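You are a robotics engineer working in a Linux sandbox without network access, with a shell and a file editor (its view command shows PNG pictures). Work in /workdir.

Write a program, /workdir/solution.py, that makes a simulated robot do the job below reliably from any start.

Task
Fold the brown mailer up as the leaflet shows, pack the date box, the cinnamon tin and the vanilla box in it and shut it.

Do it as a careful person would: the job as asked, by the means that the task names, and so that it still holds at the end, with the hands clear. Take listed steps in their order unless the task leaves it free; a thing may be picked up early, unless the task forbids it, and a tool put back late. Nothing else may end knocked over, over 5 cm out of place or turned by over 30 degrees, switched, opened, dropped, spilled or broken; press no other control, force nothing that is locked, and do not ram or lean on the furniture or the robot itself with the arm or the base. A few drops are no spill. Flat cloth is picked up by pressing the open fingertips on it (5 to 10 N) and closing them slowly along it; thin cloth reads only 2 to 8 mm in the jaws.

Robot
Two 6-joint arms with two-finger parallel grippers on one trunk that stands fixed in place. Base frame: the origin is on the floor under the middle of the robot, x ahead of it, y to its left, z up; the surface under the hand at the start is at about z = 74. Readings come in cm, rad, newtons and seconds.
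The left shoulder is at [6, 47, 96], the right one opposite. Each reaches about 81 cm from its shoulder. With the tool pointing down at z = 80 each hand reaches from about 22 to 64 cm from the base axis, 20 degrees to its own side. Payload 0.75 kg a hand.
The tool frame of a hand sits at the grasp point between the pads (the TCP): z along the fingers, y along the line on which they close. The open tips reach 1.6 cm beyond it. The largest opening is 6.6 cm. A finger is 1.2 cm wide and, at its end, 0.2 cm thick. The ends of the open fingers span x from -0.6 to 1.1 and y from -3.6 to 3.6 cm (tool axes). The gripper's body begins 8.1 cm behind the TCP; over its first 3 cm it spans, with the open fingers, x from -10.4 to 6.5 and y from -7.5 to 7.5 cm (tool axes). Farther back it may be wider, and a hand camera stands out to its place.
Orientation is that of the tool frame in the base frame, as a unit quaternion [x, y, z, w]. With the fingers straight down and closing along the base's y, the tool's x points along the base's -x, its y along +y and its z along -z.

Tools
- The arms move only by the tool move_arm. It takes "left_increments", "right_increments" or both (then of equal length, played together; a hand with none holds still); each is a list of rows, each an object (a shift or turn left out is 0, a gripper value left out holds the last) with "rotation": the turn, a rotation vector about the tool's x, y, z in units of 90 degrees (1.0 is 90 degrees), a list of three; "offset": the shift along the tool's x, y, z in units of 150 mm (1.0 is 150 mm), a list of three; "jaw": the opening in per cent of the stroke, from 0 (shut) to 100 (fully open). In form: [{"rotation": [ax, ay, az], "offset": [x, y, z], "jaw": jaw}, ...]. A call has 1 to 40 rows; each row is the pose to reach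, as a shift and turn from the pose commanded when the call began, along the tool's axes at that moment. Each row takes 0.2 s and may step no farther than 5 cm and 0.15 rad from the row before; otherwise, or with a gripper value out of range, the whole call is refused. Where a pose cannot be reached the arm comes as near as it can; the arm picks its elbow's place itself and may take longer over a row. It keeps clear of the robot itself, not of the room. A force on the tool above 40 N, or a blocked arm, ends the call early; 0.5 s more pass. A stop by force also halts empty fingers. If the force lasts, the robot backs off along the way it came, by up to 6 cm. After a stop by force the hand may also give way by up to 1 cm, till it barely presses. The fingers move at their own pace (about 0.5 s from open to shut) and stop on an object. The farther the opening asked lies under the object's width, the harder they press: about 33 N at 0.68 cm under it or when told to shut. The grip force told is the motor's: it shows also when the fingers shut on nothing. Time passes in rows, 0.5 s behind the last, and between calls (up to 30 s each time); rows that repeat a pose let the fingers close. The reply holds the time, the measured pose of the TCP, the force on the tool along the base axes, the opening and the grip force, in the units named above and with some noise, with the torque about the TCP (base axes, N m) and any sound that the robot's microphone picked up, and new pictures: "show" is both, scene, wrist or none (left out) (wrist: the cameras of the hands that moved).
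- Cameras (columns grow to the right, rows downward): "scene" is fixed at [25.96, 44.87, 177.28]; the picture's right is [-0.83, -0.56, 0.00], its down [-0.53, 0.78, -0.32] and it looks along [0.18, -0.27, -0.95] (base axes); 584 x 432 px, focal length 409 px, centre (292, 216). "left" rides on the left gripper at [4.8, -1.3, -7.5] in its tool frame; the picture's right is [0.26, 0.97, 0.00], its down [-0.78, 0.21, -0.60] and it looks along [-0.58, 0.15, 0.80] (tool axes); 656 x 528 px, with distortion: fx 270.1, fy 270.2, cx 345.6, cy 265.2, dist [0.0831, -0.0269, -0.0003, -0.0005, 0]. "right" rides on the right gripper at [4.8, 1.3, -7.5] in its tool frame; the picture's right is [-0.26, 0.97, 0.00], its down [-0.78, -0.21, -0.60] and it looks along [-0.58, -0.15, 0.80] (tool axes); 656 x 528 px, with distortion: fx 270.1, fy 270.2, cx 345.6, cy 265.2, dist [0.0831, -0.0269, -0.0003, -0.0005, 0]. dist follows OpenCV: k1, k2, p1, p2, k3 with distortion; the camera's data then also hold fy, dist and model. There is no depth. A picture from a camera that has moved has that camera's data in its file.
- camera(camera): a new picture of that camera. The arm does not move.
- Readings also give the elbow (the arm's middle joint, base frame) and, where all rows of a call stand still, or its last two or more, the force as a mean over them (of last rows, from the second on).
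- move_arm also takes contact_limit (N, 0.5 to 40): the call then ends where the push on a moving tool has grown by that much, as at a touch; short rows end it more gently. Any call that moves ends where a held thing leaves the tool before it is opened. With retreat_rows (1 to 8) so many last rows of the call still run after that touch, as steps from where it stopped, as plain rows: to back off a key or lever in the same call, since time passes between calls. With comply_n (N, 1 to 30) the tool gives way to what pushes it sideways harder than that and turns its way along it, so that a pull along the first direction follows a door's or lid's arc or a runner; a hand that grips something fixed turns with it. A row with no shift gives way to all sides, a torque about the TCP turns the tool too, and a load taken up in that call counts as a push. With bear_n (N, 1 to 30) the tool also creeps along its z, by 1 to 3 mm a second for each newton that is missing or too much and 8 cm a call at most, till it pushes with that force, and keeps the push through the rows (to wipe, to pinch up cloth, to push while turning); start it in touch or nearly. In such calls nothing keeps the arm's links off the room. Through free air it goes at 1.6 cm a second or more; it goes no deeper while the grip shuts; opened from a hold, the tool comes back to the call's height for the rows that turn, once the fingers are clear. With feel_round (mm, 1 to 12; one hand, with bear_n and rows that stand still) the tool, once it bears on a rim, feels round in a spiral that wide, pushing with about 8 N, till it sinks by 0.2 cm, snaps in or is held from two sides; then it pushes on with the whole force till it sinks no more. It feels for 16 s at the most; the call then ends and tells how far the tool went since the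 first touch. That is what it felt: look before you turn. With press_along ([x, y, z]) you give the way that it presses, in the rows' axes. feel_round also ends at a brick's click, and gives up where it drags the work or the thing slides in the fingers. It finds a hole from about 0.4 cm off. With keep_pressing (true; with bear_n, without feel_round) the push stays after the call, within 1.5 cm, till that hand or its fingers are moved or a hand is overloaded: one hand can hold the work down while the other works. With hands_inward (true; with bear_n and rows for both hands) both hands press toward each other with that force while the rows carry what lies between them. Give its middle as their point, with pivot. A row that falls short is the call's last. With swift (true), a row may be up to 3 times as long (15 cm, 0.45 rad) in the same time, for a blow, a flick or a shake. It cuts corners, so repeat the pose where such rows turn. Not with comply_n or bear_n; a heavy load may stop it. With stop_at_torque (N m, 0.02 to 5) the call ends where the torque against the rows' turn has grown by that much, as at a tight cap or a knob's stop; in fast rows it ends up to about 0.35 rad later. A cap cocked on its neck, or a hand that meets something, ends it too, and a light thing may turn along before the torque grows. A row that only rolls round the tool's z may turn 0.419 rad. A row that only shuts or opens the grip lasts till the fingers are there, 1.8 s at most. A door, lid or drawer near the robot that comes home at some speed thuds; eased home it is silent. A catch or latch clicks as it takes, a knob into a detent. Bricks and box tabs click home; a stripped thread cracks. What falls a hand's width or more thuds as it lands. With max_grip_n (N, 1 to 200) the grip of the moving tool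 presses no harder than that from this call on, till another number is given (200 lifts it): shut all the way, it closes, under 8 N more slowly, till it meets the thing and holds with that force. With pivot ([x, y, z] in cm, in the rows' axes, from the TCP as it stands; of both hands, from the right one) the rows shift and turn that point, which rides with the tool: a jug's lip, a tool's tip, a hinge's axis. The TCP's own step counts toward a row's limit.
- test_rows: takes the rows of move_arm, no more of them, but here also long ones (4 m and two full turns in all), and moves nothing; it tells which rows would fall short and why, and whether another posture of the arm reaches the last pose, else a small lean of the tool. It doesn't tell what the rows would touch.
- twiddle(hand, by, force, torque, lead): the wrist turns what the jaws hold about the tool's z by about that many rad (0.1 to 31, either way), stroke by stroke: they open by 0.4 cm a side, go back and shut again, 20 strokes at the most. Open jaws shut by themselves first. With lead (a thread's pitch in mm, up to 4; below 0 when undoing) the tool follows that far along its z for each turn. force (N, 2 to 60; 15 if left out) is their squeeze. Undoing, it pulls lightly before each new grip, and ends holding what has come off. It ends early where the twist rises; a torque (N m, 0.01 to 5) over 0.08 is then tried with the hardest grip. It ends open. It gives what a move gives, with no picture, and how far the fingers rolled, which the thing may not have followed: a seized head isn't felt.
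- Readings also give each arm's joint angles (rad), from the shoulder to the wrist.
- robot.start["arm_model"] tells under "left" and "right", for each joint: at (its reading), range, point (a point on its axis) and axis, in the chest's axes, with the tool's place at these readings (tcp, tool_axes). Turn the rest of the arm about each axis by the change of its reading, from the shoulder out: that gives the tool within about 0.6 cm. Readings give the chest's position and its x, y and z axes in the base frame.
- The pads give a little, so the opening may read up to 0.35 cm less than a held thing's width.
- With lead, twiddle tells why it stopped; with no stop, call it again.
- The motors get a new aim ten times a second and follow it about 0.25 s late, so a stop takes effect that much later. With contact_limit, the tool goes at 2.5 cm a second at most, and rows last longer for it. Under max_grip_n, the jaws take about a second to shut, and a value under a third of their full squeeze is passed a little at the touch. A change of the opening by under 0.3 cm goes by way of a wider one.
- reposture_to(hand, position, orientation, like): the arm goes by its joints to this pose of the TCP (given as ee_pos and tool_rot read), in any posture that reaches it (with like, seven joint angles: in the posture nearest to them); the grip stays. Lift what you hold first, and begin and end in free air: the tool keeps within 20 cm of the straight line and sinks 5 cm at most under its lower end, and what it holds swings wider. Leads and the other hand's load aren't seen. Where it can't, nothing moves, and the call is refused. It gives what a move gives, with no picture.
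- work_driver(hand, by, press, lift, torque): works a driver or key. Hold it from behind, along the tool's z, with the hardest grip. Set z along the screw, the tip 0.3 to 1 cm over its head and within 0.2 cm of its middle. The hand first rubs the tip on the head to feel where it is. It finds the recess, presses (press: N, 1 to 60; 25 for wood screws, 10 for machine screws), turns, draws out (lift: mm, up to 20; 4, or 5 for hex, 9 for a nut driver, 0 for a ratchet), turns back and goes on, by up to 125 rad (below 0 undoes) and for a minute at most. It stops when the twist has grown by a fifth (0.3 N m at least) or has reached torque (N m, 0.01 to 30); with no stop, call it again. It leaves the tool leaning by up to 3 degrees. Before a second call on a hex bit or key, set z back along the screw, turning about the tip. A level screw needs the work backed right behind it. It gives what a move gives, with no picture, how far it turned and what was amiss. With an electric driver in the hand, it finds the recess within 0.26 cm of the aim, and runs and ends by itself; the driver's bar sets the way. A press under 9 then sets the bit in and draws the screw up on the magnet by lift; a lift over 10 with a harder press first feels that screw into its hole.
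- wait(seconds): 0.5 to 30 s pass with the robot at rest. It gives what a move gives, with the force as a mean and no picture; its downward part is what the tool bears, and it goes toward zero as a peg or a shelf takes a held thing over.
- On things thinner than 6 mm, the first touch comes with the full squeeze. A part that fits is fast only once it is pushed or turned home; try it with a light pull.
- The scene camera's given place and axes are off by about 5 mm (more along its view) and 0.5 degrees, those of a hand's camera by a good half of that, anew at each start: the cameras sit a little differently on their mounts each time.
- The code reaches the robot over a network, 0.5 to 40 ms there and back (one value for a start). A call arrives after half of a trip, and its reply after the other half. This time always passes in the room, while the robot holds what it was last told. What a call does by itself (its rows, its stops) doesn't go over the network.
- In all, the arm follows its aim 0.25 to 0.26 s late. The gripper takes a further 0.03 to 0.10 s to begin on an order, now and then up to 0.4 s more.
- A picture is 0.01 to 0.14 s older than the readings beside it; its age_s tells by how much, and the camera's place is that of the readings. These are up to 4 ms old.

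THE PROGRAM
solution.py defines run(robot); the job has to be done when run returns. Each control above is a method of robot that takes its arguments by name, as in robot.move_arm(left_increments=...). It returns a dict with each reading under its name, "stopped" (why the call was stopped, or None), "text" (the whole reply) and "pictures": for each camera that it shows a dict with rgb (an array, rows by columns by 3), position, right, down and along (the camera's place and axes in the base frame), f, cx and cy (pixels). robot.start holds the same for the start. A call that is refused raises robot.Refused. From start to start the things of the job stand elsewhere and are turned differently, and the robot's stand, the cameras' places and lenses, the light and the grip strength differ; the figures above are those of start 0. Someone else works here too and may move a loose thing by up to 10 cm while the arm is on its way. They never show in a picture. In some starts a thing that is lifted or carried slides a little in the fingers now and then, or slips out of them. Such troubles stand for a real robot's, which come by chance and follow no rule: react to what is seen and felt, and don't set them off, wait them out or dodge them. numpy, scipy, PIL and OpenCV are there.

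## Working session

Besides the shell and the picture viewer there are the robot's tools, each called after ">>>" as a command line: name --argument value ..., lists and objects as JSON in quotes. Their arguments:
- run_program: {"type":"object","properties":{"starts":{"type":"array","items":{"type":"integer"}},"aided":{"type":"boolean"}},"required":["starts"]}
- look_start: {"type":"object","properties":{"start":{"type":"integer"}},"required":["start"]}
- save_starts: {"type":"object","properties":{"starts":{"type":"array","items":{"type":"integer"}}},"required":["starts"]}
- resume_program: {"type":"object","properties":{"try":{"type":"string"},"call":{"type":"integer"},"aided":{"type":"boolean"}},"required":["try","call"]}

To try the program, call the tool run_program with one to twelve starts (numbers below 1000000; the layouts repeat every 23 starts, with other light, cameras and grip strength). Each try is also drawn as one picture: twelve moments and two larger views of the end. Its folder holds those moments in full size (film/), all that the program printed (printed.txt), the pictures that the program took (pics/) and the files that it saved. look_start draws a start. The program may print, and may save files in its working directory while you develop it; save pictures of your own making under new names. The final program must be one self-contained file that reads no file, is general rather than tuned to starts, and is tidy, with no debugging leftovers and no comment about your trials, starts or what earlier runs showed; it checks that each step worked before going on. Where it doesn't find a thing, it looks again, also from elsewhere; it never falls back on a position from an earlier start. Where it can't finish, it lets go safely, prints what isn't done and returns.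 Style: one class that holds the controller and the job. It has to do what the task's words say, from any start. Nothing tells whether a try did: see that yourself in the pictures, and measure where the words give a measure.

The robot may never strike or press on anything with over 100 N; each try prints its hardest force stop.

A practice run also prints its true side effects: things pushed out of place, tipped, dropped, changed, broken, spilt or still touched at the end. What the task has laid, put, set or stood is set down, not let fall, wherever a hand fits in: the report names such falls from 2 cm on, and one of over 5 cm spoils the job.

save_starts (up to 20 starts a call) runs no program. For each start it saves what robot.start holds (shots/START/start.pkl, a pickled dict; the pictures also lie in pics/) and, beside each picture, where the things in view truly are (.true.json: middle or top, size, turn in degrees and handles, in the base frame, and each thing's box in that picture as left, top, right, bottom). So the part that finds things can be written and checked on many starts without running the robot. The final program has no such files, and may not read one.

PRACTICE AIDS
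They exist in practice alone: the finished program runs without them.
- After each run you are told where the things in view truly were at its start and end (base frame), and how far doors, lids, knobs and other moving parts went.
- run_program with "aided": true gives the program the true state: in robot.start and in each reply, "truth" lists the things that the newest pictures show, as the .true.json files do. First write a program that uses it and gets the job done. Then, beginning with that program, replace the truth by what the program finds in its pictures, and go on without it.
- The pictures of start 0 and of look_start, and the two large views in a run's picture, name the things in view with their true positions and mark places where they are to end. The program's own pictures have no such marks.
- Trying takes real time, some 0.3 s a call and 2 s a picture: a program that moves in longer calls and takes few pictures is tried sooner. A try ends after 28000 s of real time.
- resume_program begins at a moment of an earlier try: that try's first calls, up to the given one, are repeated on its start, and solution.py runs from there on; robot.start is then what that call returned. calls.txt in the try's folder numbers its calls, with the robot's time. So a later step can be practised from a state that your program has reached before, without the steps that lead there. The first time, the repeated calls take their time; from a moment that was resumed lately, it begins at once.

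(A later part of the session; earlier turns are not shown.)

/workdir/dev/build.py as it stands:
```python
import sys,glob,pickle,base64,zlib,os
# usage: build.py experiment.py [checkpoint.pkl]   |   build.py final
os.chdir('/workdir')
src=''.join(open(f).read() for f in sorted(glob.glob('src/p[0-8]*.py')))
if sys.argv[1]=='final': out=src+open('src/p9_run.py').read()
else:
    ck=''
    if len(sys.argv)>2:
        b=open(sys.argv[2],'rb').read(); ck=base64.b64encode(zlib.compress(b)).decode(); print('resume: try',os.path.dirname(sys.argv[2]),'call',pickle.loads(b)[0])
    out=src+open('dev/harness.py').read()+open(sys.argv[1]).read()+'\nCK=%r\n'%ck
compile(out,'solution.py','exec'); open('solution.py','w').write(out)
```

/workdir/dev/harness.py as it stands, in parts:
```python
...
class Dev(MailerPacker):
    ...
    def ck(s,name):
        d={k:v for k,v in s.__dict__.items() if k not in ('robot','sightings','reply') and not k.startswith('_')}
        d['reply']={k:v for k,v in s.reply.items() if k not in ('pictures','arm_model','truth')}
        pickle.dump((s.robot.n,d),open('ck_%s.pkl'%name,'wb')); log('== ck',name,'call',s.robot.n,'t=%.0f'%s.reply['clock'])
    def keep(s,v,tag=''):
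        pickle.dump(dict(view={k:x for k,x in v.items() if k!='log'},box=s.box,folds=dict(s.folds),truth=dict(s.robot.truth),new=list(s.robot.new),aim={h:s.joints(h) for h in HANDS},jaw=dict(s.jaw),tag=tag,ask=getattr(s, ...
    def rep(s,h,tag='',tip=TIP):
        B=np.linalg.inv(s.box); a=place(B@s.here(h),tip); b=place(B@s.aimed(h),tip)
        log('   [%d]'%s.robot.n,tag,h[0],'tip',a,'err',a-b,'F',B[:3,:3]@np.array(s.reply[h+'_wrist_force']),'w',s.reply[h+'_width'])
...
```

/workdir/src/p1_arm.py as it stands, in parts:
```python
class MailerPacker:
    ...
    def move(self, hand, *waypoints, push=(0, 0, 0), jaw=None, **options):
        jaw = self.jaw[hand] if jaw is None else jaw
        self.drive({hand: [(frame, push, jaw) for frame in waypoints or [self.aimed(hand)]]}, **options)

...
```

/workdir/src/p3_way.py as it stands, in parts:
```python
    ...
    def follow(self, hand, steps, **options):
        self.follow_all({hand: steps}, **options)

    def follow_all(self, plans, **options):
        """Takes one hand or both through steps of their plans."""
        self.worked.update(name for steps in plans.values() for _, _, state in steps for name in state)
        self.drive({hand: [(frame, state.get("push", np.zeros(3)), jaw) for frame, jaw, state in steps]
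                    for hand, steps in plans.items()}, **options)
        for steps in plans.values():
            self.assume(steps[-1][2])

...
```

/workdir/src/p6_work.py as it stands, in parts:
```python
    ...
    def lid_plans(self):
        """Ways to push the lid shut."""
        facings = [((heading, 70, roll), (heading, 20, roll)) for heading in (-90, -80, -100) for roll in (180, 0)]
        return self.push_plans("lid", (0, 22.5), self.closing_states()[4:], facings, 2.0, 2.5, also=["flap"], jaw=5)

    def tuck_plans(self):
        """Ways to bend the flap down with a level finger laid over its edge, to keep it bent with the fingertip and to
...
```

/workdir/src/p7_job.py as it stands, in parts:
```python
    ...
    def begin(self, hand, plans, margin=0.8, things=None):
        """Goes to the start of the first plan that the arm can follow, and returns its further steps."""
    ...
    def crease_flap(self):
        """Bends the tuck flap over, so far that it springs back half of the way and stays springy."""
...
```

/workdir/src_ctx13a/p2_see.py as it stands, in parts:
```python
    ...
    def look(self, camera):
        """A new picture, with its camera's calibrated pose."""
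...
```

>>> run_program --starts '[28,26,23,50]' --aided true

```text
start 28: the program ran to its end; ended at 862 s after 499 calls; force stops 0; side effects: none; picture: runs/063_start28/film.png
truly, at the start (base frame, cm): brown mailer middle [36.3, 28.6, 74.1], turned -66.0 degrees; date box middle [59.5, -12.3, 76.4], turned 81.0 degrees; brown mailer inside top [36.7, 28.8, 74.3], turned -66.0 degrees; cinnamon tin middle [51.0, -11.4, 76.4], turned 84.0 degrees; vanilla box middle [43.4, -10.7, 76.4], turned 87.0 degrees; brown mailer back wall middle [45.3, 32.5, 74.1], turned to -0.0 degrees (shut 90.0, open 0.0); brown mailer right back ear middle [50.3, 20.8, 74.1], turned to 0.0 degrees (shut 90.0, open 0.0); brown mailer right outer wall middle [41.9, 15.8, 74.1], turned to 0.0 degrees (shut 90.0, open 0.0); brown mailer right wall top middle [43.5, 12.1, 74.1], turned to 0.0 degrees (shut 90.0, open 0.0); brown mailer lid middle [54.1, 36.4, 74.1], turned to -0.0 degrees (shut 90.0, open 0.0); brown mailer front wall middle [27.3, 24.7, 74.1], turned to 0.0 degrees (shut 90.0, open 0.0); brown mailer right lid wing middle [58.9, 25.4, 74.1], turned to 0.0 degrees (shut 90.0, open 0.0); brown mailer right front ear middle [32.5, 13.1, 74.1], turned to -0.0 degrees (shut 90.0, open 0.0); brown mailer left back ear middle [40.1, 44.2, 74.1], turned to 0.0 degrees (shut 90.0, open 0.0); brown mailer right inner wall middle [45.1, 8.5, 74.1], turned to 0.0 degrees (shut 90.0, open 0.0); brown mailer left outer wall middle [30.7, 41.5, 74.1], turned to 0.0 degrees (shut 90.0, open 0.0)
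truly, at the end (base frame, cm): brown mailer middle [33.8, 11.1, 74.1], turned -4.0 degrees; date box middle [33.5, 11.8, 75.1], turned 86.0 degrees; brown mailer inside top [33.8, 11.5, 74.3], turned -4.0 degrees; cinnamon tin middle [33.6, 11.9, 76.8], turned 87.0 degrees; vanilla box middle [34.4, 10.8, 78.4], turned -4.0 degrees; red napkin middle [60.3, 71.3, 77.5]; blue tea towel middle [65.6, 74.4, 75.9]
truly, parts that move: brown mailer back wall turns from 90 (shut) to 0 (open) degrees: -0 at the start, -0.1 to 155.4 on the way, 91.1 at the end; brown mailer right back ear turns from 90 (shut) to 0 (open) degrees: 0 at the start, -72.8 to 155.6 on the way, 89.6 at the end; brown mailer right outer wall turns from 90 (shut) to 0 (open) degrees: 0 at the start, -5.3 to 90.4 on the way, 89.7 at the end; brown mailer right wall top turns from 90 (shut) to 0 (open) degrees: 0 at the start, -1.2 to 98.2 on the way, 80.8 at the end; brown mailer lid turns from 90 (shut) to 0 (open) degrees: -0 at the start, -6.5 to 87.6 on the way, 55.8 at the end; brown mailer front wall turns from 90 (shut) to 0 (open) degrees: 0 at the start, 0 to 90.9 on the way, 83.4 at the end; brown mailer right lid wing turns from 90 (shut) to 0 (open) degrees: 0 at the start, 0 to 145.3 on the way, 88.6 at the end; brown mailer right front ear turns from 90 (shut) to 0 (open) degrees: -0 at the start, -6.3 to 151.4 on the way, 89.9 at the end
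!! [467] t=824 the lid shut: the lid is not shut (shut_lid)
!! [475] t=832 the lid shut: the left hand cannot get to its work (shut_lid>crease_flap>pinch>begin)
!! [483] t=841 the lid shut: the left hand cannot get to its work (shut_lid>crease_flap>pinch>begin)
!! [491] t=851 the lid shut: the left hand cannot get to its work (shut_lid>crease_flap>pinch>begin)
!! [499] t=860 the lid shut: the left hand cannot get to its work (shut_lid>crease_flap>pinch>begin)
enough

start 26: the program ran to its end; ended at 378 s after 198 calls; force stops 0; side effects: kit box front is still touched; picture: runs/063_start26/film.png
truly, at the start (base frame, cm): brown mailer middle [27.9, 23.3, 74.1], turned -86.0 degrees; date box middle [44.2, -33.7, 76.4], turned -3.0 degrees; brown mailer inside top [28.3, 23.3, 74.3], turned -86.0 degrees; cinnamon tin middle [44.2, -25.2, 76.4], turned 0.0 degrees; vanilla box middle [44.2, -17.5, 76.4], turned 3.0 degrees; goods board middle [44.2, -25.7, 74.8], turned 0.0 degrees; brown mailer right back ear middle [38.3, 11.2, 74.1], turned to 0.0 degrees (shut 90.0, open 0.0); brown mailer right outer wall middle [28.8, 9.3, 74.1], turned to 0.0 degrees (shut 90.0, open 0.0); brown mailer right wall top middle [29.0, 5.3, 74.1], turned to 0.0 degrees (shut 90.0, open 0.0); brown mailer right inner wall middle [29.3, 1.4, 74.1], turned to 0.0 degrees (shut 90.0, open 0.0); brown mailer right lid wing middle [48.0, 12.6, 74.1], turned to 0.0 degrees (shut 90.0, open 0.0); brown mailer back wall middle [37.7, 23.9, 74.1], turned to -0.0 degrees (shut 90.0, open 0.0); brown mailer right front ear middle [19.0, 9.9, 74.1], turned to -0.0 degrees (shut 90.0, open 0.0); brown mailer lid middle [47.3, 24.5, 74.1], turned to -0.0 degrees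 (shut 90.0, open 0.0); brown mailer front wall middle [18.1, 22.6, 74.1], turned to 0.0 degrees (shut 90.0, open 0.0); brown mailer left back ear middle [36.7, 36.6, 74.1], turned to 0.0 degrees (shut 90.0, open 0.0)
truly, at the end (base frame, cm): brown mailer middle [38.4, 20.8, 74.1], turned -98.0 degrees; date box middle [44.2, -33.7, 76.4], turned -3.0 degrees; brown mailer inside top [38.8, 20.8, 74.3], turned -98.0 degrees; cinnamon tin middle [44.2, -25.2, 76.4], turned 0.0 degrees; vanilla box middle [44.2, -17.5, 76.4], turned 3.0 degrees; brown mailer right front ear middle [30.6, 9.0, 77.7], turned to 0.7 degrees (shut 90.0, open 0.0); brown mailer front wall middle [32.3, 21.7, 77.8], turned to 89.4 degrees (shut 90.0, open 0.0); brown mailer right outer wall middle [36.5, 6.9, 74.2], turned to 0.4 degrees (shut 90.0, open 0.0); brown mailer right wall top middle [35.9, 3.0, 74.2], turned to -0.2 degrees (shut 90.0, open 0.0); brown mailer right back ear middle [43.6, 7.4, 77.7], turned to -18.8 degrees (shut 90.0, open 0.0); brown mailer right lid wing middle [42.3, 8.2, 87.4], turned to 0.9 degrees (shut 90.0, open 0.0); brown mailer back wall middle [44.4, 20.0, 77.8], turned to 91.6 degrees (shut 90.0, open 0.0); brown mailer right inner wall middle [35.4, -0.9, 74.2], turned to -0.3 degrees (shut 90.0, open 0.0); brown mailer lid middle [44.0, 20.0, 87.4], turned to 1.4 degrees (shut 90.0, open 0.0); brown mailer left front ear middle [34.1, 34.3, 77.7], turned to -0.1 degrees (shut 90.0, open 0.0); brown mailer tuck flap middle [43.5, 20.1, 96.7], turned to -0.0 degrees (shut 90.0, open 0.0)
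truly, parts that move: brown mailer right back ear turns from 90 (shut) to 0 (open) degrees: 0 at the start, -73.6 to 1.1 on the way, -18.8 at the end; brown mailer right outer wall turns from 90 (shut) to 0 (open) degrees: 0 at the start, -6 to 1.4 on the way, 0.4 at the end; brown mailer right wall top turns from 90 (shut) to 0 (open) degrees: 0 at the start, -1.1 to 0.6 on the way, -0.2 at the end; brown mailer right inner wall turns from 90 (shut) to 0 (open) degrees: 0 at the start, -0.9 to 1.1 on the way, -0.3 at the end; brown mailer right lid wing turns from 90 (shut) to 0 (open) degrees: 0 at the start, 0 to 1.1 on the way, 0.9 at the end; brown mailer back wall turns from 90 (shut) to 0 (open) degrees: -0 at the start, -0.1 to 157.8 on the way, 91.6 at the end; brown mailer right front ear turns from 90 (shut) to 0 (open) degrees: -0 at the start, -0 to 1.1 on the way, 0.7 at the end; brown mailer lid turns from 90 (shut) to 0 (open) degrees: -0 at the start, -0.4 to 7.1 on the way, 1.4 at the end
!! [174] t=274 the left wall locked: the left hand cannot get to its work (lock_side>fold_ear>begin)
!! [180] t=283 the left wall locked: the mailer has no clear way (lock_side>carry)
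!! [186] t=317 the left wall locked: the mailer has no clear way (lock_side>carry)
!! [192] t=343 the left wall locked: the mailer has no clear way (lock_side>carry)
!! [198] t=378 the left wall locked: the mailer has no clear way (lock_side>carry)
enough

start 23: the program ran to its end; ended at 368 s after 216 calls; force stops 0; side effects: kit box front is still touched; picture: runs/063_start23/film.png
truly, at the start (base frame, cm): brown mailer middle [35.3, 30.4, 74.1], turned -91.0 degrees; date box middle [36.7, -4.6, 76.4], turned -166.0 degrees; brown mailer inside top [35.7, 30.4, 74.3], turned -91.0 degrees; cinnamon tin middle [39.3, -12.7, 76.4], turned -162.0 degrees; vanilla box middle [41.6, -20.0, 76.4], turned -159.0 degrees; brown mailer right outer wall middle [35.2, 16.4, 74.1], turned to 0.0 degrees (shut 90.0, open 0.0); brown mailer right wall top middle [35.1, 12.4, 74.1], turned to 0.0 degrees (shut 90.0, open 0.0); brown mailer right back ear middle [44.8, 17.5, 74.1], turned to 0.0 degrees (shut 90.0, open 0.0); brown mailer right front ear middle [25.5, 17.8, 74.1], turned to -0.0 degrees (shut 90.0, open 0.0); brown mailer back wall middle [45.1, 30.3, 74.1], turned to -0.0 degrees (shut 90.0, open 0.0); brown mailer right inner wall middle [35.1, 8.5, 74.1], turned to 0.0 degrees (shut 90.0, open 0.0); brown mailer front wall middle [25.6, 30.5, 74.1], turned to 0.0 degrees (shut 90.0, open 0.0); brown mailer right lid wing middle [54.6, 18.2, 74.1], turned to 0.0 degrees (shut 90.0, open 0.0); brown mailer lid middle [54.8, 30.2, 74.1], turned to -0.0 degrees (shut 90.0, open 0.0); brown mailer left outer wall middle [35.5, 44.4, 74.1], turned to 0.0 degrees (shut 90.0, open 0.0); brown mailer left back ear middle [45.2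, 43.0, 74.1], turned to 0.0 degrees (shut 90.0, open 0.0)
truly, at the end (base frame, cm): brown mailer middle [36.8, 28.3, 74.2], turned -104.0 degrees; date box middle [36.7, -4.6, 76.4], turned -166.0 degrees; brown mailer inside top [37.2, 28.2, 74.3], turned -104.0 degrees; cinnamon tin middle [39.3, -12.7, 76.4], turned -162.0 degrees; vanilla box middle [41.6, -20.0, 76.4], turned -159.0 degrees; brown mailer right front ear middle [27.7, 17.4, 77.7], turned to 0.8 degrees (shut 90.0, open 0.0); brown mailer front wall middle [30.8, 29.8, 77.8], turned to 89.4 degrees (shut 90.0, open 0.0); brown mailer right outer wall middle [33.3, 14.7, 74.2], turned to 0.6 degrees (shut 90.0, open 0.0); brown mailer right wall top middle [32.3, 10.8, 74.2], turned to 0.9 degrees (shut 90.0, open 0.0); brown mailer right back ear middle [40.7, 14.2, 77.6], turned to -18.4 degrees (shut 90.0, open 0.0); brown mailer right inner wall middle [31.4, 7.0, 74.4], turned to 1.0 degrees (shut 90.0, open 0.0); brown mailer right lid wing middle [40.7, 14.9, 87.4], turned to 1.0 degrees (shut 90.0, open 0.0); brown mailer back wall middle [43.0, 26.7, 77.8], turned to 86.1 degrees (shut 90.0, open 0.0); brown mailer lid middle [43.7, 26.5, 87.4], turned to -0.9 degrees (shut 90.0, open 0.0); brown mailer left inner wall middle [39.2, 37.6, 78.0], turned to 99.4 degrees (shut 90.0, open 0.0); brown mailer left wall top middle [39.3, 38.0, 81.5], turned to 79.9 degrees (shut 90.0, open 0.0)
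truly, parts that move: brown mailer right outer wall turns from 90 (shut) to 0 (open) degrees: 0 at the start, -5.1 to 1.4 on the way, 0.6 at the end; brown mailer right wall top turns from 90 (shut) to 0 (open) degrees: 0 at the start, -1.1 to 1.1 on the way, 0.9 at the end; brown mailer right back ear turns from 90 (shut) to 0 (open) degrees: 0 at the start, -71.6 to 1.3 on the way, -18.4 at the end; brown mailer right front ear turns from 90 (shut) to 0 (open) degrees: -0 at the start, -0 to 1 on the way, 0.8 at the end; brown mailer back wall turns from 90 (shut) to 0 (open) degrees: -0 at the start, -0.8 to 93.2 on the way, 86.1 at the end; brown mailer right inner wall turns from 90 (shut) to 0 (open) degrees: 0 at the start, -0.8 to 1.2 on the way, 1 at the end; brown mailer front wall turns from 90 (shut) to 0 (open) degrees: 0 at the start, 0 to 89.5 on the way, 89.4 at the end; brown mailer right lid wing turns from 90 (shut) to 0 (open) degrees: 0 at the start, 0 to 1.4 on the way, 1 at the end
!! [200] t=346 the right wall locked: the left hand cannot get to its work (lock_side>bring_to>pinch>begin)
!! [204] t=351 the right wall locked: the left hand cannot get to its work (lock_side>bring_to>pinch>begin)
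!! [208] t=357 the right wall locked: the left hand cannot get to its work (lock_side>bring_to>pinch>begin)
!! [212] t=362 the right wall locked: the left hand cannot get to its work (lock_side>bring_to>pinch>begin)
!! [216] t=368 the right wall locked: the left hand cannot get to its work (lock_side>bring_to>pinch>begin)
enough

start 50: the program ran to its end; ended at 576 s after 343 calls; force stops 2, the hardest at 45 N; side effects: kit box front is still touched; kit box left side is still touched; kit box left roll is still touched; kit box left inner is still touched; picture: runs/063_start50/film.png
truly, at the start (base frame, cm): brown mailer middle [30.7, 14.4, 74.1], turned -74.0 degrees; date box middle [40.5, -32.4, 76.4], turned -62.0 degrees; brown mailer inside top [31.1, 14.5, 74.3], turned -74.0 degrees; cinnamon tin middle [47.7, -28.0, 76.4], turned -59.0 degrees; vanilla box middle [54.3, -24.0, 76.4], turned -56.0 degrees; goods board middle [47.3, -28.3, 74.8], turned -59.0 degrees; brown mailer right outer wall middle [34.5, 0.9, 74.1], turned to 0.0 degrees (shut 90.0, open 0.0); brown mailer right back ear middle [43.5, 4.7, 74.1], turned to 0.0 degrees (shut 90.0, open 0.0); brown mailer back wall middle [40.2, 17.1, 74.1], turned to -0.0 degrees (shut 90.0, open 0.0); brown mailer right wall top middle [35.6, -2.9, 74.1], turned to 0.0 degrees (shut 90.0, open 0.0); brown mailer right front ear middle [24.9, -0.5, 74.1], turned to -0.0 degrees (shut 90.0, open 0.0); brown mailer front wall middle [21.3, 11.8, 74.1], turned to 0.0 degrees (shut 90.0, open 0.0); brown mailer right inner wall middle [36.6, -6.7, 74.1], turned to 0.0 degrees (shut 90.0, open 0.0); brown mailer right lid wing middle [52.7, 8.1, 74.1], turned to 0.0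 degrees (shut 90.0, open 0.0); brown mailer lid middle [49.5, 19.6, 74.1], turned to -0.0 degrees (shut 90.0, open 0.0); brown mailer left outer wall middle [27.0, 27.9, 74.1], turned to 0.0 degrees (shut 90.0, open 0.0)
truly, at the end (base frame, cm): brown mailer middle [39.6, 18.3, 74.1], turned -101.0 degrees; date box middle [40.5, -32.4, 76.4], turned -62.0 degrees; brown mailer inside top [40.0, 18.3, 74.3], turned -101.0 degrees; cinnamon tin middle [47.7, -28.0, 76.4], turned -59.0 degrees; vanilla box middle [54.3, -24.0, 76.4], turned -56.0 degrees; brown mailer left inner wall middle [41.3, 26.7, 81.2], turned to 95.7 degrees (shut 90.0, open 0.0); brown mailer left wall top middle [41.9, 30.2, 81.6], turned to 19.8 degrees (shut 90.0, open 0.0); brown mailer right front ear middle [31.3, 7.0, 77.7], turned to 0.7 degrees (shut 90.0, open 0.0); brown mailer left outer wall middle [41.8, 29.4, 77.7], turned to 75.5 degrees (shut 90.0, open 0.0); brown mailer left front ear middle [37.6, 27.4, 77.6], turned to 122.2 degrees (shut 90.0, open 0.0); brown mailer left lid wing middle [44.9, 28.0, 87.4], turned to 62.3 degrees (shut 90.0, open 0.0); brown mailer left back ear middle [44.8, 27.6, 77.6], turned to 89.1 degrees (shut 90.0, open 0.0); brown mailer front wall middle [33.7, 19.5, 77.8], turned to 91.0 degrees (shut 90.0, open 0.0); brown mailer right outer wall middle [37.0, 4.6, 74.2], turned to 0.3 degrees (shut 90.0, open 0.0); brown mailer right wall top middle [36.2, 0.7, 74.2], turned to -0.1 degrees (shut 90.0, open 0.0); brown mailer lid middle [45.2, 17.3, 87.4], turned to 0.5 degrees (shut 90.0, open 0.0)
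truly, parts that move: brown mailer right outer wall turns from 90 (shut) to 0 (open) degrees: 0 at the start, -5.1 to 1.9 on the way, 0.3 at the end; brown mailer right back ear turns from 90 (shut) to 0 (open) degrees: 0 at the start, -72.2 to 1.3 on the way, -18.6 at the end; brown mailer back wall turns from 90 (shut) to 0 (open) degrees: -0 at the start, -0.3 to 92.6 on the way, 90 at the end; brown mailer right wall top turns from 90 (shut) to 0 (open) degrees: 0 at the start, -1.1 to 1.8 on the way, -0.1 at the end; brown mailer right front ear turns from 90 (shut) to 0 (open) degrees: -0 at the start, -0 to 1.2 on the way, 0.7 at the end; brown mailer front wall turns from 90 (shut) to 0 (open) degrees: 0 at the start, 0 to 91.1 on the way, 91 at the end; brown mailer right inner wall turns from 90 (shut) to 0 (open) degrees: 0 at the start, -0.8 to 0 on the way, -0.2 at the end; brown mailer right lid wing turns from 90 (shut) to 0 (open) degrees: 0 at the start, 0 to 1.4 on the way, 0.9 at the end
!! [228] t=392 the left wall locked: the left wall is not locked (lock_side>roll_side)
!! [270] t=457 the left wall locked: the left wall is not locked (lock_side>roll_side)
!! [310] t=518 the left wall locked: the left wall is not locked (lock_side>roll_side)
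!! [332] t=558 the left wall locked: stopped in row 2 (left hand): the force on the tool passed its limit at 45 N (the readings (lock_side>roll_side)
!! [343] t=576 the left wall locked: stopped in row 7 (left hand): the force on the tool passed its limit at 42 N (the readings (lock_side>roll_side)
enough
```

```bash
cd /workdir; grep -v "^==\|touch_down\| begin " runs/063_start28/log.txt | cut -c1-190 | sed -n 5,75p
```

```text
   [108] crease_back (41.2 27.7 -108) moved [-1.2 -0.2  0. ] [0. 0. 1.] back=88
   [118] creased 170 l tip [-10.6   1.8   2.8] err [-0.2  0.3  0.6] F [-0.   0.8 31.8] w 0.3
   [125] crease_back (41.9 27.0 -104) moved [0.5 0.9 0.7] [-1. -3.  3.] back=94  ERR [-0.1 -0.1  0. ] [-1.  1.  0.] Lwing 6 not 0
   [133] crease_back (35.4 23.3 -108) moved [-0.3 -0.2  0. ] [ 0.  0. -2.] back=95 Lbackear=-15 Lwing=4 Rbackear=-39
   [142] rock_back (36.3 22.4 -100) moved [0.6 1.1 0.4] [-2. -1.  8.]   ERR [-0.2  0.   0.2] [-2.  0.  0.] Lbackear 0 not 9
   [144] rock_back (39.1 22.3 -98) moved [-0.3  0.5  0.7] [ 4. -3. -1.] back=77  ERR [-0.3  0.1 -0.1] [0. 0. 0.] 
   [157] raise_front (37.8 22.1 -97) moved [0.2 0.3 0. ] [0. 0. 1.] back=75 Lbackear=8 Rbackear=-14  ERR [-0.1  0.1 -0.2] [2. 0. 0.] Rfrontear -6 not 0 Router 6 not 0
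   [159] hold_front (37.8 22.1 -97) moved [0. 0. 0.] [0. 0. 0.]   ERR [-0.1  0.  -0.1] [0. 0. 1.] Rfrontear -6 not 0 Rbackear -20 not -14 Router 5 not 0
   [162] hold_front (38.5 27.0 -92) moved [0. 0. 0.] [ 0.  0. -2.]   ERR [-0.2 -0.1 -0.1] [0. 0. 0.] Rbackear -20 not -14
   [172] fold_ear (38.5 27.0 -92) moved [0. 0. 0.] [0. 0. 0.] back=82 Lbackear=90 Lwing=5  ERR [-0.2 -0.1  0. ] [0. 0. 0.] Rbackear -20 not -14
   [186] fold_ear (38.5 26.8 -92) moved [0.2 0.  0. ] [0. 0. 0.] Lfrontear=96 Lwing=5  ERR [-0.1 -0.1  0. ] [0. 0. 0.] Rbackear -20 not -14
   [188] raise_flap (38.5 26.7 -92) moved [ 0.2 -0.1 -0.4] [4. 0. 0.]   ERR [ 0.1  0.4 -0.9] [ 6. -1.  0.] front 77 not 83
   [199] raise_flap (38.6 26.7 -92) moved [0.2 0.1 0. ] [0. 0. 0.] Louter=44  ERR [-0.2 -0.1 -0.1] [0. 0. 0.] Rbackear -20 not -14
   [209] heard: click, click
   [210] rolled: clicks 2 l tip [-9.9 -1.3  3.7] err [0.2 0.2 0.1] F [ 2.2  3.7 -0.4] w 0.8
   [216] roll_side (38.6 26.7 -91) moved [0. 0. 0.] [0. 0. 0.] Louter=90 Ltop=76 Linner=96  ERR [-0.1 -0.1 -0.1] [0. 0. 0.] Lfrontear 90 not 96 Rbackear -20 not -14
   [236] bring_to (35.0 18.1 64) moved [0.1 0.1 0. ] [0. 0. 0.] front=84 back=86 Rfrontear=-1 Rbackear=-19
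   [244] hold_front (35.0 18.1 64) moved [0. 0. 0.] [0. 0. 0.] 
   [252] fold_ear (35.0 18.1 64) moved [0. 0. 0.] [0. 0. 0.] Rbackear=93 Rwing=-1
   [261] fold_ear (35.0 18.1 64) moved [0. 0. 0.] [0. 0. 0.] Rfrontear=91 Rwing=-1
   [263] raise_flap (35.1 17.9 63) moved [-0.1 -0.4 -0.2] [ 2. -1.  0.] 
   [274] raise_flap (34.6 18.2 64) moved [-0.1  0.4  0. ] [0. 0. 0.] Router=44
   [284] heard: click, click
   [285] rolled: clicks 2 l tip [ 9.9 -1.5  3.7] err [-0.2  0.   0.1] F [-1.1 -3.4  2.3] w 0.85
   [290] roll_side (34.5 18.2 63) moved [-0.1  0.   0. ] [0. 0. 0.] Router=90 Rtop=81 Rinner=101
   [292] hold_front (34.3 18.3 62) moved [0.  0.3 0. ] [ 0.  0. -1.]   ERR [0.1 0.4 0. ] [ 0.  0. -2.] 
   [293] fold_wing (34.3 18.3 61) moved [ 0.  -0.1  0. ] [ 0.  0. -1.] Rwing=-15  ERR [0.1 0.3 0. ] [ 0.  0. -3.] 
   [305] fold_wing (34.6 18.3 64) moved [ 0.1 -0.2  0. ] [0. 0. 3.] Rwing=84
   [311] fold_wing (34.6 18.3 64) moved [0. 0. 0.] [0. 0. 0.] 
   [320] hold_front (34.2 18.5 64) moved [0.  0.4 0. ] [0. 0. 0.] 
   [321] fold_wing (34.2 18.5 64) moved [0. 0. 0.] [0. 0. 0.] Lwing=5
   [333] fold_wing (34.0 18.6 64) moved [0.1 0.2 0. ] [0. 0. 0.] Lwing=90  ERR [0.2 0.3 0. ] [0. 0. 0.] 
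   [335] hold_front (34.0 18.6 64) moved [0. 0. 0.] [0. 0. 0.]   ERR [0.2 0.3 0. ] [0. 0. 0.] 
   [344] bring_to (32.8 10.7 -4) moved [-0.2 -0.3  0. ] [0. 0. 1.] 
   [350] take date box seen [-0.3  0.1] r tip [ 27.7 -20.1  10.8] err [-0.4  0.5  0.1] F [-5.3 -3.8  0.7] w 6.59
   [353] gripped r tip [ 28.  -20.9   2.1] err [ 0. -0. -0.] F [-0.7 -0.4  4.5] w 4.88
   [359] slid 0.15 r tip [-0.   1.2 10.5] err [-0.   0.  -0.1] F [-2.2 -5.  -0.1] w 4.88
   [361] down r tip [-0.2  1.4  1. ] err [-0.2  0.2  0.2] F [-1.9 -5.4  3.1] w 4.88
   [364] packed at [0.  0.6 1.6] r tip [-0.1  1.1 10.1] err [-0.1 -0.1 -0.4] F [ 0.4  1.  -1.8] w 5.6
   [369] pack (32.8 10.8 -5) moved [0.  0.1 0. ] [ 0.  0. -1.] 
   [375] take cinnamon tin seen [-0.3  0. ] r tip [ 19.6 -19.6  10.7] err [-0.3  0.3  0.1] F [-3.6 -2.3  0.4] w 6.58
   [378] gripped r tip [ 19.7 -20.4   2. ] err [-0.2 -0.1 -0.1] F [-1.  -1.3  2.6] w 4.37
   [383] slid 0.15 r tip [-0.   1.2 10.7] err [-0.   0.   0.1] F [-2.7 -6.   0.3] w 4.37
   [385] down r tip [-0.3  1.3  2.7] err [-0.3  0.1  0.2] F [-0.3 -1.7  2.7] w 4.37
   [388] packed at [-0.   0.5  1.6] r tip [-0.   1.1 10.1] err [-0.  -0.1 -0.4] F [ 0.4  0.2 -1.8] w 5.1
   [393] pack (32.8 10.8 -5) moved [0. 0. 0.] [0. 0. 0.] 
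   [399] take vanilla box seen [0.2 0.1] r tip [ 12.1 -20.6  10.7] err [-0.1  0.2  0. ] F [-3.1 -2.7 -0.1] w 5.41
   [402] gripped r tip [ 12.  -20.6   2. ] err [-0.1 -0.  -0.1] F [0.5 1.  6.2] w 2.84
   [411] slid -0.90 r tip [ 0.  -0.3 10.7] err [0.  0.  0.2] F [-3.1 -5.7  0.3] w 2.84
   [413] down r tip [ 0.9 -0.3  4.7] err [-0.  -0.   0.1] F [-1.6 -0.5  1.2] w 2.84
   [416] packed at [ 1.1 -0.6 -0. ] r tip [ 1.1 -0.4 10. ] err [ 0.2 -0.1 -0.5] F [ 0.1  0.3 -1.1] w 3.61
   [421] pack (32.8 10.8 -5) moved [0. 0. 0.] [0. 0. 1.] 
   [440] crease_flap (33.0 11.2 -5) moved [0.1 0.4 0. ] [0. 0. 0.] lid=-1 flap=43
   [467] shut_lid (33.4 10.7 -4) moved [ 0.4 -0.4  0. ] [0. 0. 1.] lid=60 flap=28
!! [467] t=824 the lid shut: the lid is not shut (shut_lid)
   [474] recover (33.4 10.7 -4) moved [0. 0. 0.] [0. 0. 0.] lid=60 flap=28 Lwing=90 Rwing=85
!! [475] t=832 the lid shut: the left hand cannot get to its work (shut_lid>crease_flap>pinch>begin)
   [482] recover (33.4 10.7 -4) moved [0. 0. 0.] [0. 0. 0.] lid=60 flap=28 Lwing=90 Rwing=85
!! [483] t=841 the lid shut: the left hand cannot get to its work (shut_lid>crease_flap>pinch>begin)
   [490] recover (33.4 10.7 -4) moved [0. 0. 0.] [0. 0. 0.] lid=60 flap=28 Lwing=90 Rwing=85
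!! [491] t=851 the lid shut: the left hand cannot get to its work (shut_lid>crease_flap>pinch>begin)
   [498] recover (33.4 10.7 -4) moved [0. 0. 0.] [0. 0. 0.] lid=60 flap=28 Lwing=90 Rwing=76
!! [499] t=860 the lid shut: the left hand cannot get to its work (shut_lid>crease_flap>pinch>begin)
```

View /workdir/runs/063_start28/film.png

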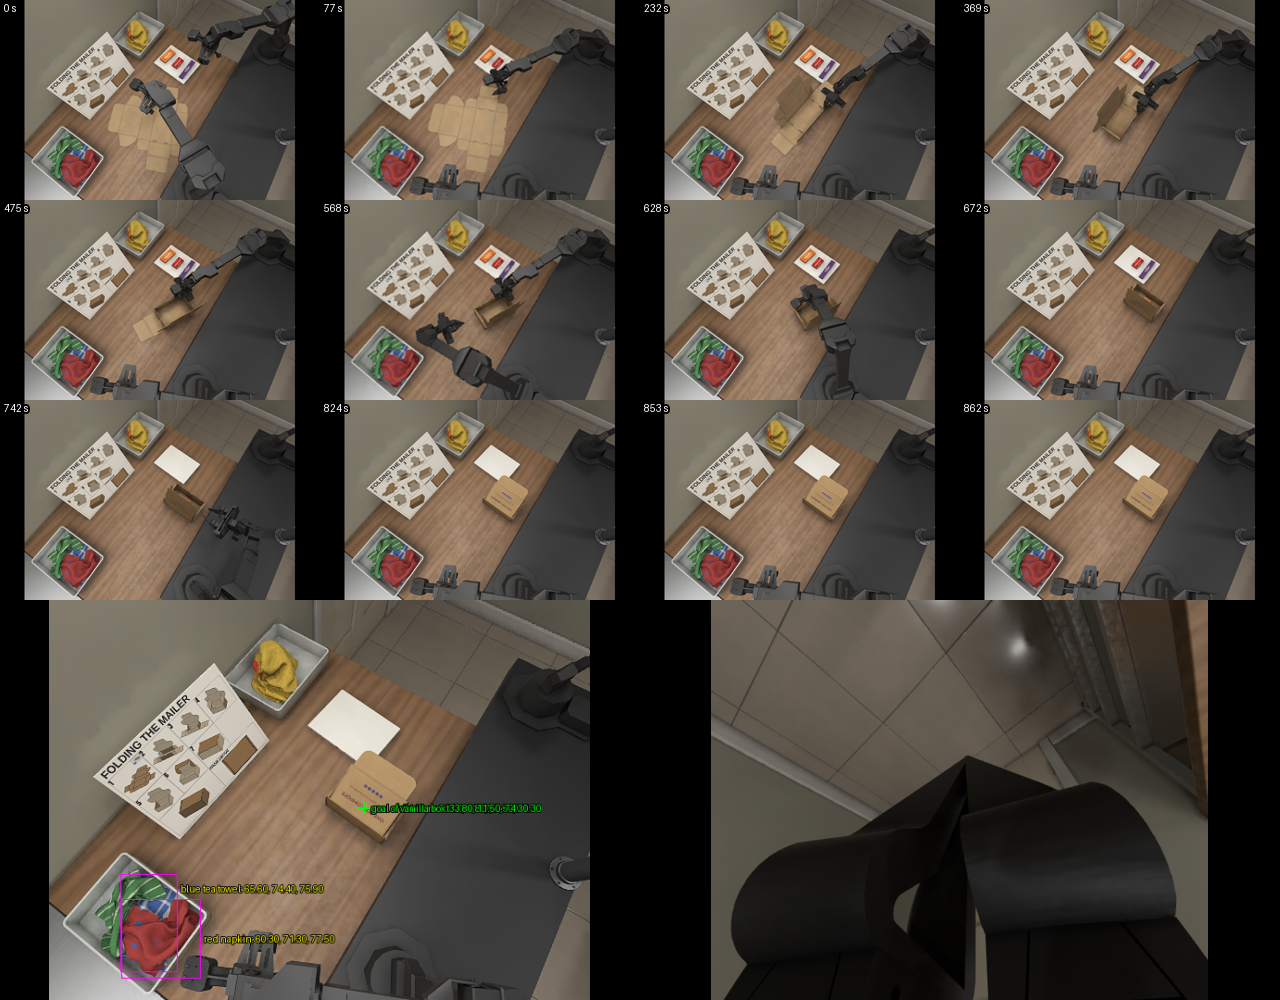

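```bash
cd /workdir; for r in 26 23 50; do echo "### $r"; grep -v "^==\|touch_down\| begin " runs/063_start$r/log.txt | cut -c1-180 | sed -n 6,21p; done
```

```text
### 26
   [117] creased 176 l tip [-10.7   1.7   2.8] err [-0.1  0.4  0.9] F [ 1.8 -2.1 30.3] w 0.43
   [123] crease_back (41.9 27.3 -104) moved [0.2 1.4 0.6] [ 1. -3.  7.] back=92  ERR [-0.2  0.   0. ] [1. 0. 0.] Lbackear -5 not 2 Lwing 11 not 0
   [131] crease_back (35.9 22.9 -100) moved [0.1 0.4 0. ] [0. 0. 0.] back=93 Lbackear=-13 Lwing=10 Rbackear=-41
   [141] rock_back (35.8 22.5 -99) moved [ 0.4 -0.1  0.2] [-1. -1.  1.] 
   [143] rock_back (39.2 22.1 -94) moved [-0.2  1.   1. ] [ 3. -4.  2.] back=80  ERR [-0.2  0.4 -0.1] [1. 1. 0.] back 75 not 80
   [156] raise_front (37.5 22.5 -94) moved [-0.3  0.1  0. ] [0. 0. 1.] back=72 Lbackear=4 Rbackear=-15  ERR [-0.1  0.  -0.4] [3. 0. 0.] front 86 not 91
   [158] hold_front (37.4 22.4 -94) moved [ 0.1 -0.1  0. ] [0. 0. 0.] 
   [161] hold_front (37.9 21.3 -96) moved [ 0.3 -0.6  0. ] [0. 0. 0.] 
   [174] fold_ear (38.6 20.7 -99) moved [0.5 0.7 0. ] [ 0.  0. -3.] back=88 Lbackear=76 Lwing=62
!! [174] t=274 the left wall locked: the left hand cannot get to its work (lock_side>fold_ear>begin)
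   [178] recover (38.6 20.8 -99) moved [-0.1  0.   0. ] [0. 0. 0.] front=89 back=93 Lbackear=75 Rbackear=-17
   [180] hold_front (38.6 20.8 -99) moved [0. 0. 0.] [0. 0. 0.] 
!! [180] t=283 the left wall locked: the mailer has no clear way (lock_side>carry)
   [184] recover (38.5 20.9 -98) moved [-0.1 -0.1  0. ] [0. 0. 1.] front=89 back=93 Lbackear=74 Rbackear=-19
   [186] hold_front (38.5 20.9 -98) moved [0. 0. 0.] [0. 0. 0.] 
!! [186] t=317 the left wall locked: the mailer has no clear way (lock_side>carry)
### 23
   [107] creased 170 l tip [-10.8   1.8   3. ] err [-0.1  0.3  0.8] F [-0.2 -3.1 31. ] w 0.33
   [113] crease_back (42.1 30.1 -105) moved [0.4 1.5 0.4] [ 1. -2.  6.] back=93  ERR [-0.1  0.  -0.1] [1. 1. 0.] Lbackear -5 not 2 Lwing 5 not 0
   [121] crease_back (35.8 28.1 -106) moved [-0.1  0.3  0. ] [0. 0. 0.] back=93 Lbackear=-9 Lwing=4 Rbackear=-40  ERR [0. 0. 0.] [0. 0. 0.] Lbackear -16 not -9
   [130] rock_back (36.5 27.0 -100) moved [0.8 1.  0.1] [0. 0. 6.]   ERR [ 0.  -0.1  0. ] [0. 0. 0.] Lbackear 2 not 9
   [132] rock_back (39.6 26.7 -97) moved [-0.2  0.8  0.8] [ 1. -2.  2.] back=78  ERR [-0.1  0.4 -0.2] [0. 1. 2.] 
   [145] raise_front (38.1 27.3 -98) moved [-0.4  0.3  0. ] [0. 0. 0.] back=70 Lbackear=8 Rbackear=-12  ERR [ 0.   0.  -0.6] [5. 0. 0.] front 84 not 91
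   [147] hold_front (37.6 27.3 -97) moved [ 0.1 -0.5  0. ] [0. 0. 1.] back=75  ERR [ 0.  -0.1 -0.1] [0. 0. 0.] Rbackear -18 not -12
   [150] hold_front (36.9 28.6 -103) moved [0.3 0.5 0. ] [ 0.  0. -1.]   ERR [ 0.  -0.2 -0.1] [0. 0. 0.] Rbackear -18 not -12
   [159] fold_ear (37.1 28.6 -103) moved [-0.1  0.1  0. ] [ 0.  0. -1.] Lbackear=90 Lwing=4  ERR [ 0.  -0.2 -0.1] [0. 0. 0.] Rbackear -18 not -12
   [171] fold_ear (37.1 28.5 -103) moved [0.1 0.1 0. ] [0. 0. 0.] Lfrontear=94 Lwing=4  ERR [ 0.1 -0.1  0. ] [0. 0. 0.] Rbackear -18 not -12
   [173] raise_flap (36.8 28.9 -103) moved [-0.3 -0.5  0. ] [2. 1. 0.]   ERR [-0.2  0.1 -0.7] [5. 0. 0.] front 75 not 82 Rbackear -17 not -12
   [184] raise_flap (37.0 28.3 -105) moved [ 0.2 -0.1  0. ] [ 0.  0. -1.] back=87 Louter=43  ERR [ 0.  -0.1 -0.1] [0. 0. 0.] Rbackear -18 not -12
   [194] heard: click, click
   [195] rolled: clicks 2 l tip [-10.1  -1.4   3.6] err [-0.   0.1 -0. ] F [ 2.   3.7 -1.2] w 0.82
   [200] roll_side (36.8 28.4 -104) moved [ 0.  -0.2  0. ] [0. 0. 1.] Louter=90 Ltop=77 Linner=101  ERR [ 0.1 -0.2 -0.1] [0. 0. 0.] Rbackear -18 not -12
!! [200] t=346 the right wall locked: the left hand cannot get to its work (lock_side>bring_to>pinch>begin)
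### 50
   [115] creased 170 l tip [-10.8   1.8   3.1] err [0.  0.3 0.7] F [ 0.4 -1.8 30.6] w 0.3
   [121] crease_back (42.2 25.6 -105) moved [0.  1.3 0.5] [ 0. -3.  5.] back=93  ERR [-0.2  0.2 -0.2] [1. 1. 0.] Lbackear -5 not 1
   [129] crease_back (35.5 20.0 -101) moved [0. 0. 0.] [ 0.  0. -1.] back=93 Lbackear=-14 Lwing=4 Rbackear=-41
   [139] rock_back (35.7 19.3 -98) moved [0.6 0.4 0.1] [-1.  0.  3.] 
   [141] rock_back (39.5 18.9 -93) moved [-0.1  1.4  1.2] [ 3. -4.  4.] back=78  ERR [-0.1  0.5 -0.1] [1. 1. 1.] 
   [154] raise_front (37.8 19.3 -93) moved [-0.3  0.1  0. ] [0. 0. 0.] back=71 Lbackear=6 Rbackear=-14  ERR [ 0.   0.  -0.4] [3. 0. 0.] front 85 not 91
   [156] hold_front (37.7 19.0 -93) moved [ 0.2 -0.2  0. ] [0. 0. 0.] back=75
   [159] hold_front (38.6 19.7 -96) moved [0.3 0.1 0. ] [0. 0. 0.] 
   [171] fold_ear (38.7 19.3 -97) moved [0.3 0.1 0. ] [ 0.  0. -1.] Lbackear=81 Lwing=18  ERR [ 0.1 -0.1 -0.1] [ 0. -1.  0.] Rbackear -18 not -14
   [183] fold_ear (38.6 19.5 -96) moved [-0.1 -0.1  0. ] [0. 0. 1.] Lfrontear=93 Lwing=20  ERR [ 0.   0.  -0.1] [0. 0. 0.] Rbackear -18 not -14
   [185] raise_flap (38.4 20.0 -96) moved [-0.5 -0.4  0.1] [1. 2. 0.]   ERR [-0.1  0.3 -0.6] [4. 0. 0.] front 76 not 82
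   [196] raise_flap (38.3 19.4 -96) moved [ 0.1 -0.2  0. ] [0. 0. 0.] back=77 Louter=44  ERR [ 0.1 -0.1  0. ] [0. 0. 0.] Rbackear -18 not -14
   [206] right_back (38.2 19.7 -96) moved [-0.3 -0.1  0. ] [0. 0. 1.] back=93  ERR [ 0.  -0.1 -0.1] [0. 0. 0.] Lbackear 88 not 81 Rbackear -18 not -14
   [222] rolled: clicks 0 l tip [-9.8 -1.   4.2] err [0.2 0.5 0.6] F [1.5 3.3 7.4] w 0.81
   [228] roll_side (38.4 19.5 -96) moved [0.1 0.2 0. ] [ 0.  0. -1.] back=80 Louter=51 Ltop=81 Linner=23  ERR [ 0.1 -0.1 -0.1] [0. 0. 0.] Linner 74 not 23 Rbackear -18 not -14
!! [228] t=392 the left wall locked: the left wall is not locked (lock_side>roll_side)
```

```bash
cd /workdir/dev; cat sl.py show.py; OMP_NUM_THREADS=1 python3 sl.py ../runs/063_start28 441 462 | cut -c1-150
```

```text
# sl.py RUN from to [hand] [ck]
from lib import *
run=sys.argv[1]; a,b=int(sys.argv[2]),int(sys.argv[3]); hand=sys.argv[4] if len(sys.argv)>4 and sys.argv[4]!='-' else None
vs=sorted(glob.glob(run+'/v*.pkl')); v=pickle.load(open([x for x in vs if int(x[-7:-4])>=a][0] if len(sys.argv)<6 else run+'/v%03d.pkl'%int(sys.argv[5]),'rb'))
m=load(sorted(glob.glob(run+'/ck_*.pkl'))[-1]); B=np.linalg.inv(on_table(*footing(v['box'])))
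np.set_printoptions(precision=1)
for n,h,sent,q,w,way,push,aim,wd in pickle.load(open(run+'/log.pkl','rb')):
    if a<=n<=b and hand in (None,h):
        T=B@m.forward(h,q+m.zero[h]); A=B@m.forward(h,aim+m.zero[h])
        print(n,h[0],'tip',place(T,TIP),'err',place(T,TIP)-place(A,TIP),'F',(B[:3,:3]@w[:3]).round(),'push',(B[:3,:3]@push).round(),'w',wd,'rot',np.degrees(Rotation.from_matrix(T[:3,:3]@A[:3,:3].T).as_rotvec()).round())
# show.py RUN calls... [crop l t r b] [scale]
import sys,pickle,numpy as np,cv2
def show(run,calls,crop=None,k=1,cols=3,out='/workdir/dev/v.png',gain=1.0):
    ims=[]
    for c in calls:
        d=pickle.load(open(f'{run}/v{c:03d}.pkl','rb')); im=d['view']['rgb']
        if crop: im=im[crop[1]:crop[3],crop[0]:crop[2]]
        im=cv2.resize(np.clip(im*gain,0,255).astype(np.uint8),None,fx=k,fy=k,interpolation=cv2.INTER_CUBIC).copy()
        cv2.putText(im,str(c),(4,16),0,0.55,(255,255,0),2); ims.append(im)
    H=max(i.shape[0] for i in ims); W=max(i.shape[1] for i in ims)
    ims=[np.pad(i,((0,H-i.shape[0]),(0,W-i.shape[1]),(0,0))) for i in ims]
    while len(ims)%cols and len(ims)>cols: ims.append(ims[0]*0)
    cv2.imwrite(out,np.vstack([np.hstack(ims[i:i+cols]) for i in range(0,len(ims),cols)])[...,::-1])
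if __name__=='__main__':
    a=sys.argv
    show(a[1],[int(x) for x in a[2].split(',')],eval(a[3]) if len(a)>3 else None,float(a[4]) if len(a)>4 else 1,int(a[5]) if len(a)>5 else 3)
441 l tip [-4.9 48.6 26. ] err [ 0.  -0.1  0. ] F [ 1. -1.  0.] push [0. 0. 0.] w 4.99 rot [-0. -0.  0.]
445 l tip [ 0.   7.9 16.8] err [ 0.   0.1 -0. ] F [-2.  0.  0.] push [0. 0. 0.] w 4.99 rot [ 0.  0. -0.]
446 r tip [  4.5 -71.1  26. ] err [-0.3 -0.1  0. ] F [-0. -1. -0.] push [0. 0. 0.] w 0.03 rot [-0.  0. -0.]
451 r tip [-0.1  3.9 25.2] err [-0.1 -0.  -0.2] F [ 2.  3. -1.] push [0. 0. 0.] w 0.03 rot [-0. -0.  0.]
452 r tip [-0.   0.2 18.4] err [-0.   0.   0.4] F [-0. -0.  4.] push [ 0.  1. -2.] w 0.03 rot [ 0. -0.  0.]
453 l tip [ 0.1  5.4 16.4] err [ 0.1  0.1 -0. ] F [-2.  1. -0.] push [0. 0. 0.] w 4.99 rot [ 0. -0. -0.]
454 l tip [ 0.5 -1.4 12.4] err [0.5 0.6 1. ] F [-9. 17. 21.] push [-0. -1. -2.] w 5.08 rot [-1. -0.  1.]
454 r tip [ 0.4 -5.5  9.4] err [ 0.4 -0.1  0.5] F [-2. -9.  7.] push [-0.  2. -0.] w 0.03 rot [ 0. -0. -0.]
455 r tip [ -0.6 -12.1  10.7] err [-0.1 -0.1 -0.3] F [ 1.  2. -2.] push [0. 0. 0.] w 0.03 rot [-0.  0.  0.]
456 l tip [ 0.4 -2.9  8.4] err [ 0.4 -0.   0.6] F [-3.  5. 10.] push [ 0. -0. -2.] w 5.0 rot [-1. -1.  0.]
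457 l tip [ 0.3 -3.   8.1] err [ 0.3 -0.1  0.3] F [-2.  3. 14.] push [  0.   0. -10.] w 4.99 rot [-0.  0.  0.]
459 l tip [ 0.3 -3.   8. ] err [ 0.3 -0.1  0.2] F [-2.  3.  8.] push [0. 0. 0.] w 4.99 rot [-0. -0.  0.]
460 l tip [ 0.  -0.5 14.2] err [ 0.  -0.  -0.2] F [-1.  0. -1.] push [0. 0. 0.] w 4.99 rot [ 0. -0. -1.]
```

```bash
cd /workdir; cat > dev/e33.py <<'E'
def experiment(m):
    s=m
    s.peek('start')
    s.crease_flap(); s.peek('creased'); s.ck('flap')
    pushing, tucking = list(s.lid_plans()), list(s.tuck_plans())
    lid = s.begin("left", pushing, 0.3)
    s.move("left", lid[0][0], step=1.0)
    flap = s.begin("right", tucking, 0.1)
    s.follow("right", flap[:2], step=1.0, hold=1); s.peek('laid')
    s.follow("right", flap[2:6], step=0.8, hold=1); s.peek('bent'); s.keep(s.look('right'))
    s.follow("left", lid[1:2], step=0.8, hold=1)
    for a,b in ((0,3),(3,5),(5,6),(6,7),(7,8),(8,9)):
        s.follow_all({"left": lid[2:11][a:b], "right": flap[6:][a:b]}, step=0.6, hold=1)
        s.rep('left','%.0f %.0f'%(s.folds['lid'],s.folds['flap'])); s.rep('right'); s.peek(); s.keep(s.look('right'))
E
python3 dev/build.py dev/e33.py runs/063_start28/ck_s9.pkl; grep -n "" runs/063_start28/calls.txt | sed -n 420,424p | cut -c1-120
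```

```text
resume: try runs/063_start28 call 421
420:420 734.9 s reposture_to
421:421 735.0 s camera
422:422 736.5 s move_arm
423:423 738.2 s reposture_to
424:424 739.7 s reposture_to
```

>>> resume_program --try "runs/063_start28" --call 421 --aided true

```text
start 28: the program ran to its end; ended at 734 s after 1 calls; force stops 0; side effects: none; picture: runs/064_start28/film.png
truly, at the start (base frame, cm): brown mailer middle [36.3, 28.6, 74.1], turned -66.0 degrees; date box middle [59.5, -12.3, 76.4], turned 81.0 degrees; brown mailer inside top [36.7, 28.8, 74.3], turned -66.0 degrees; cinnamon tin middle [51.0, -11.4, 76.4], turned 84.0 degrees; vanilla box middle [43.4, -10.7, 76.4], turned 87.0 degrees; brown mailer back wall middle [45.3, 32.5, 74.1], turned to -0.0 degrees (shut 90.0, open 0.0); brown mailer right back ear middle [50.3, 20.8, 74.1], turned to 0.0 degrees (shut 90.0, open 0.0); brown mailer right outer wall middle [41.9, 15.8, 74.1], turned to 0.0 degrees (shut 90.0, open 0.0); brown mailer right wall top middle [43.5, 12.1, 74.1], turned to 0.0 degrees (shut 90.0, open 0.0); brown mailer lid middle [54.1, 36.4, 74.1], turned to -0.0 degrees (shut 90.0, open 0.0); brown mailer front wall middle [27.3, 24.7, 74.1], turned to 0.0 degrees (shut 90.0, open 0.0); brown mailer right lid wing middle [58.9, 25.4, 74.1], turned to 0.0 degrees (shut 90.0, open 0.0); brown mailer right front ear middle [32.5, 13.1, 74.1], turned to -0.0 degrees (shut 90.0, open 0.0); brown mailer left back ear middle [40.1, 44.2, 74.1], turned to 0.0 degrees (shut 90.0, open 0.0); brown mailer right inner wall middle [45.1, 8.5, 74.1], turned to 0.0 degrees (shut 90.0, open 0.0); brown mailer left outer wall middle [30.7, 41.5, 74.1], turned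 to 0.0 degrees (shut 90.0, open 0.0)
truly, at the end (base frame, cm): brown mailer middle [33.1, 11.0, 74.1], turned -4.0 degrees; date box middle [33.1, 11.6, 75.1], turned 86.0 degrees; cinnamon tin middle [33.1, 11.7, 76.8], turned 86.0 degrees; vanilla box middle [34.0, 10.9, 78.4], turned -5.0 degrees; red napkin middle [60.3, 71.3, 77.5]; brown mailer tuck flap middle [33.6, 16.9, 96.7], turned to -0.0 degrees (shut 90.0, open 0.0); blue tea towel middle [65.6, 74.4, 75.9]
truly, parts that move: brown mailer back wall turns from 90 (shut) to 0 (open) degrees: -0 at the start, -0 to 155.5 on the way, 90.5 at the end; brown mailer right back ear turns from 90 (shut) to 0 (open) degrees: 0 at the start, -72.8 to 154.2 on the way, 89.6 at the end; brown mailer right outer wall turns from 90 (shut) to 0 (open) degrees: 0 at the start, -5.3 to 90.4 on the way, 89.7 at the end; brown mailer right wall top turns from 90 (shut) to 0 (open) degrees: 0 at the start, -1.1 to 98.3 on the way, 80.9 at the end; brown mailer lid turns from 90 (shut) to 0 (open) degrees: -0 at the start, -6.4 to 1.5 on the way, 0.2 at the end; brown mailer front wall turns from 90 (shut) to 0 (open) degrees: 0 at the start, 0 to 91 on the way, 89 at the end; brown mailer right lid wing turns from 90 (shut) to 0 (open) degrees: 0 at the start, 0 to 146.8 on the way, 87.4 at the end; brown mailer right front ear turns from 90 (shut) to 0 (open) degrees: -0 at the start, -6.5 to 155.8 on the way, 89.6 at the end
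  File "solution.py", line 1984, in experiment
    s.peek('start')
    ~~~~~~^^^^^^^^^
  File "solution.py", line 1977, in _peek
    s.look('scene'); t=s.true_state(); B=s.fix@t[0]
                                               ~^^^
TypeError: 'NoneType' object is not subscriptable
```

```bash
cd /workdir; R=$(ls -d runs/* | tail -1); echo $R; cat $R/log.txt | cut -c1-200 | sed 's/front=[0-9]* back=[0-9]*//; s/[LR]\(frontear\|backear\|outer\|top\|inner\)=[0-9-]* *//g'
```

```text
runs/064_start28cat: runs/064_start28/log.txt: No such file or directory
```

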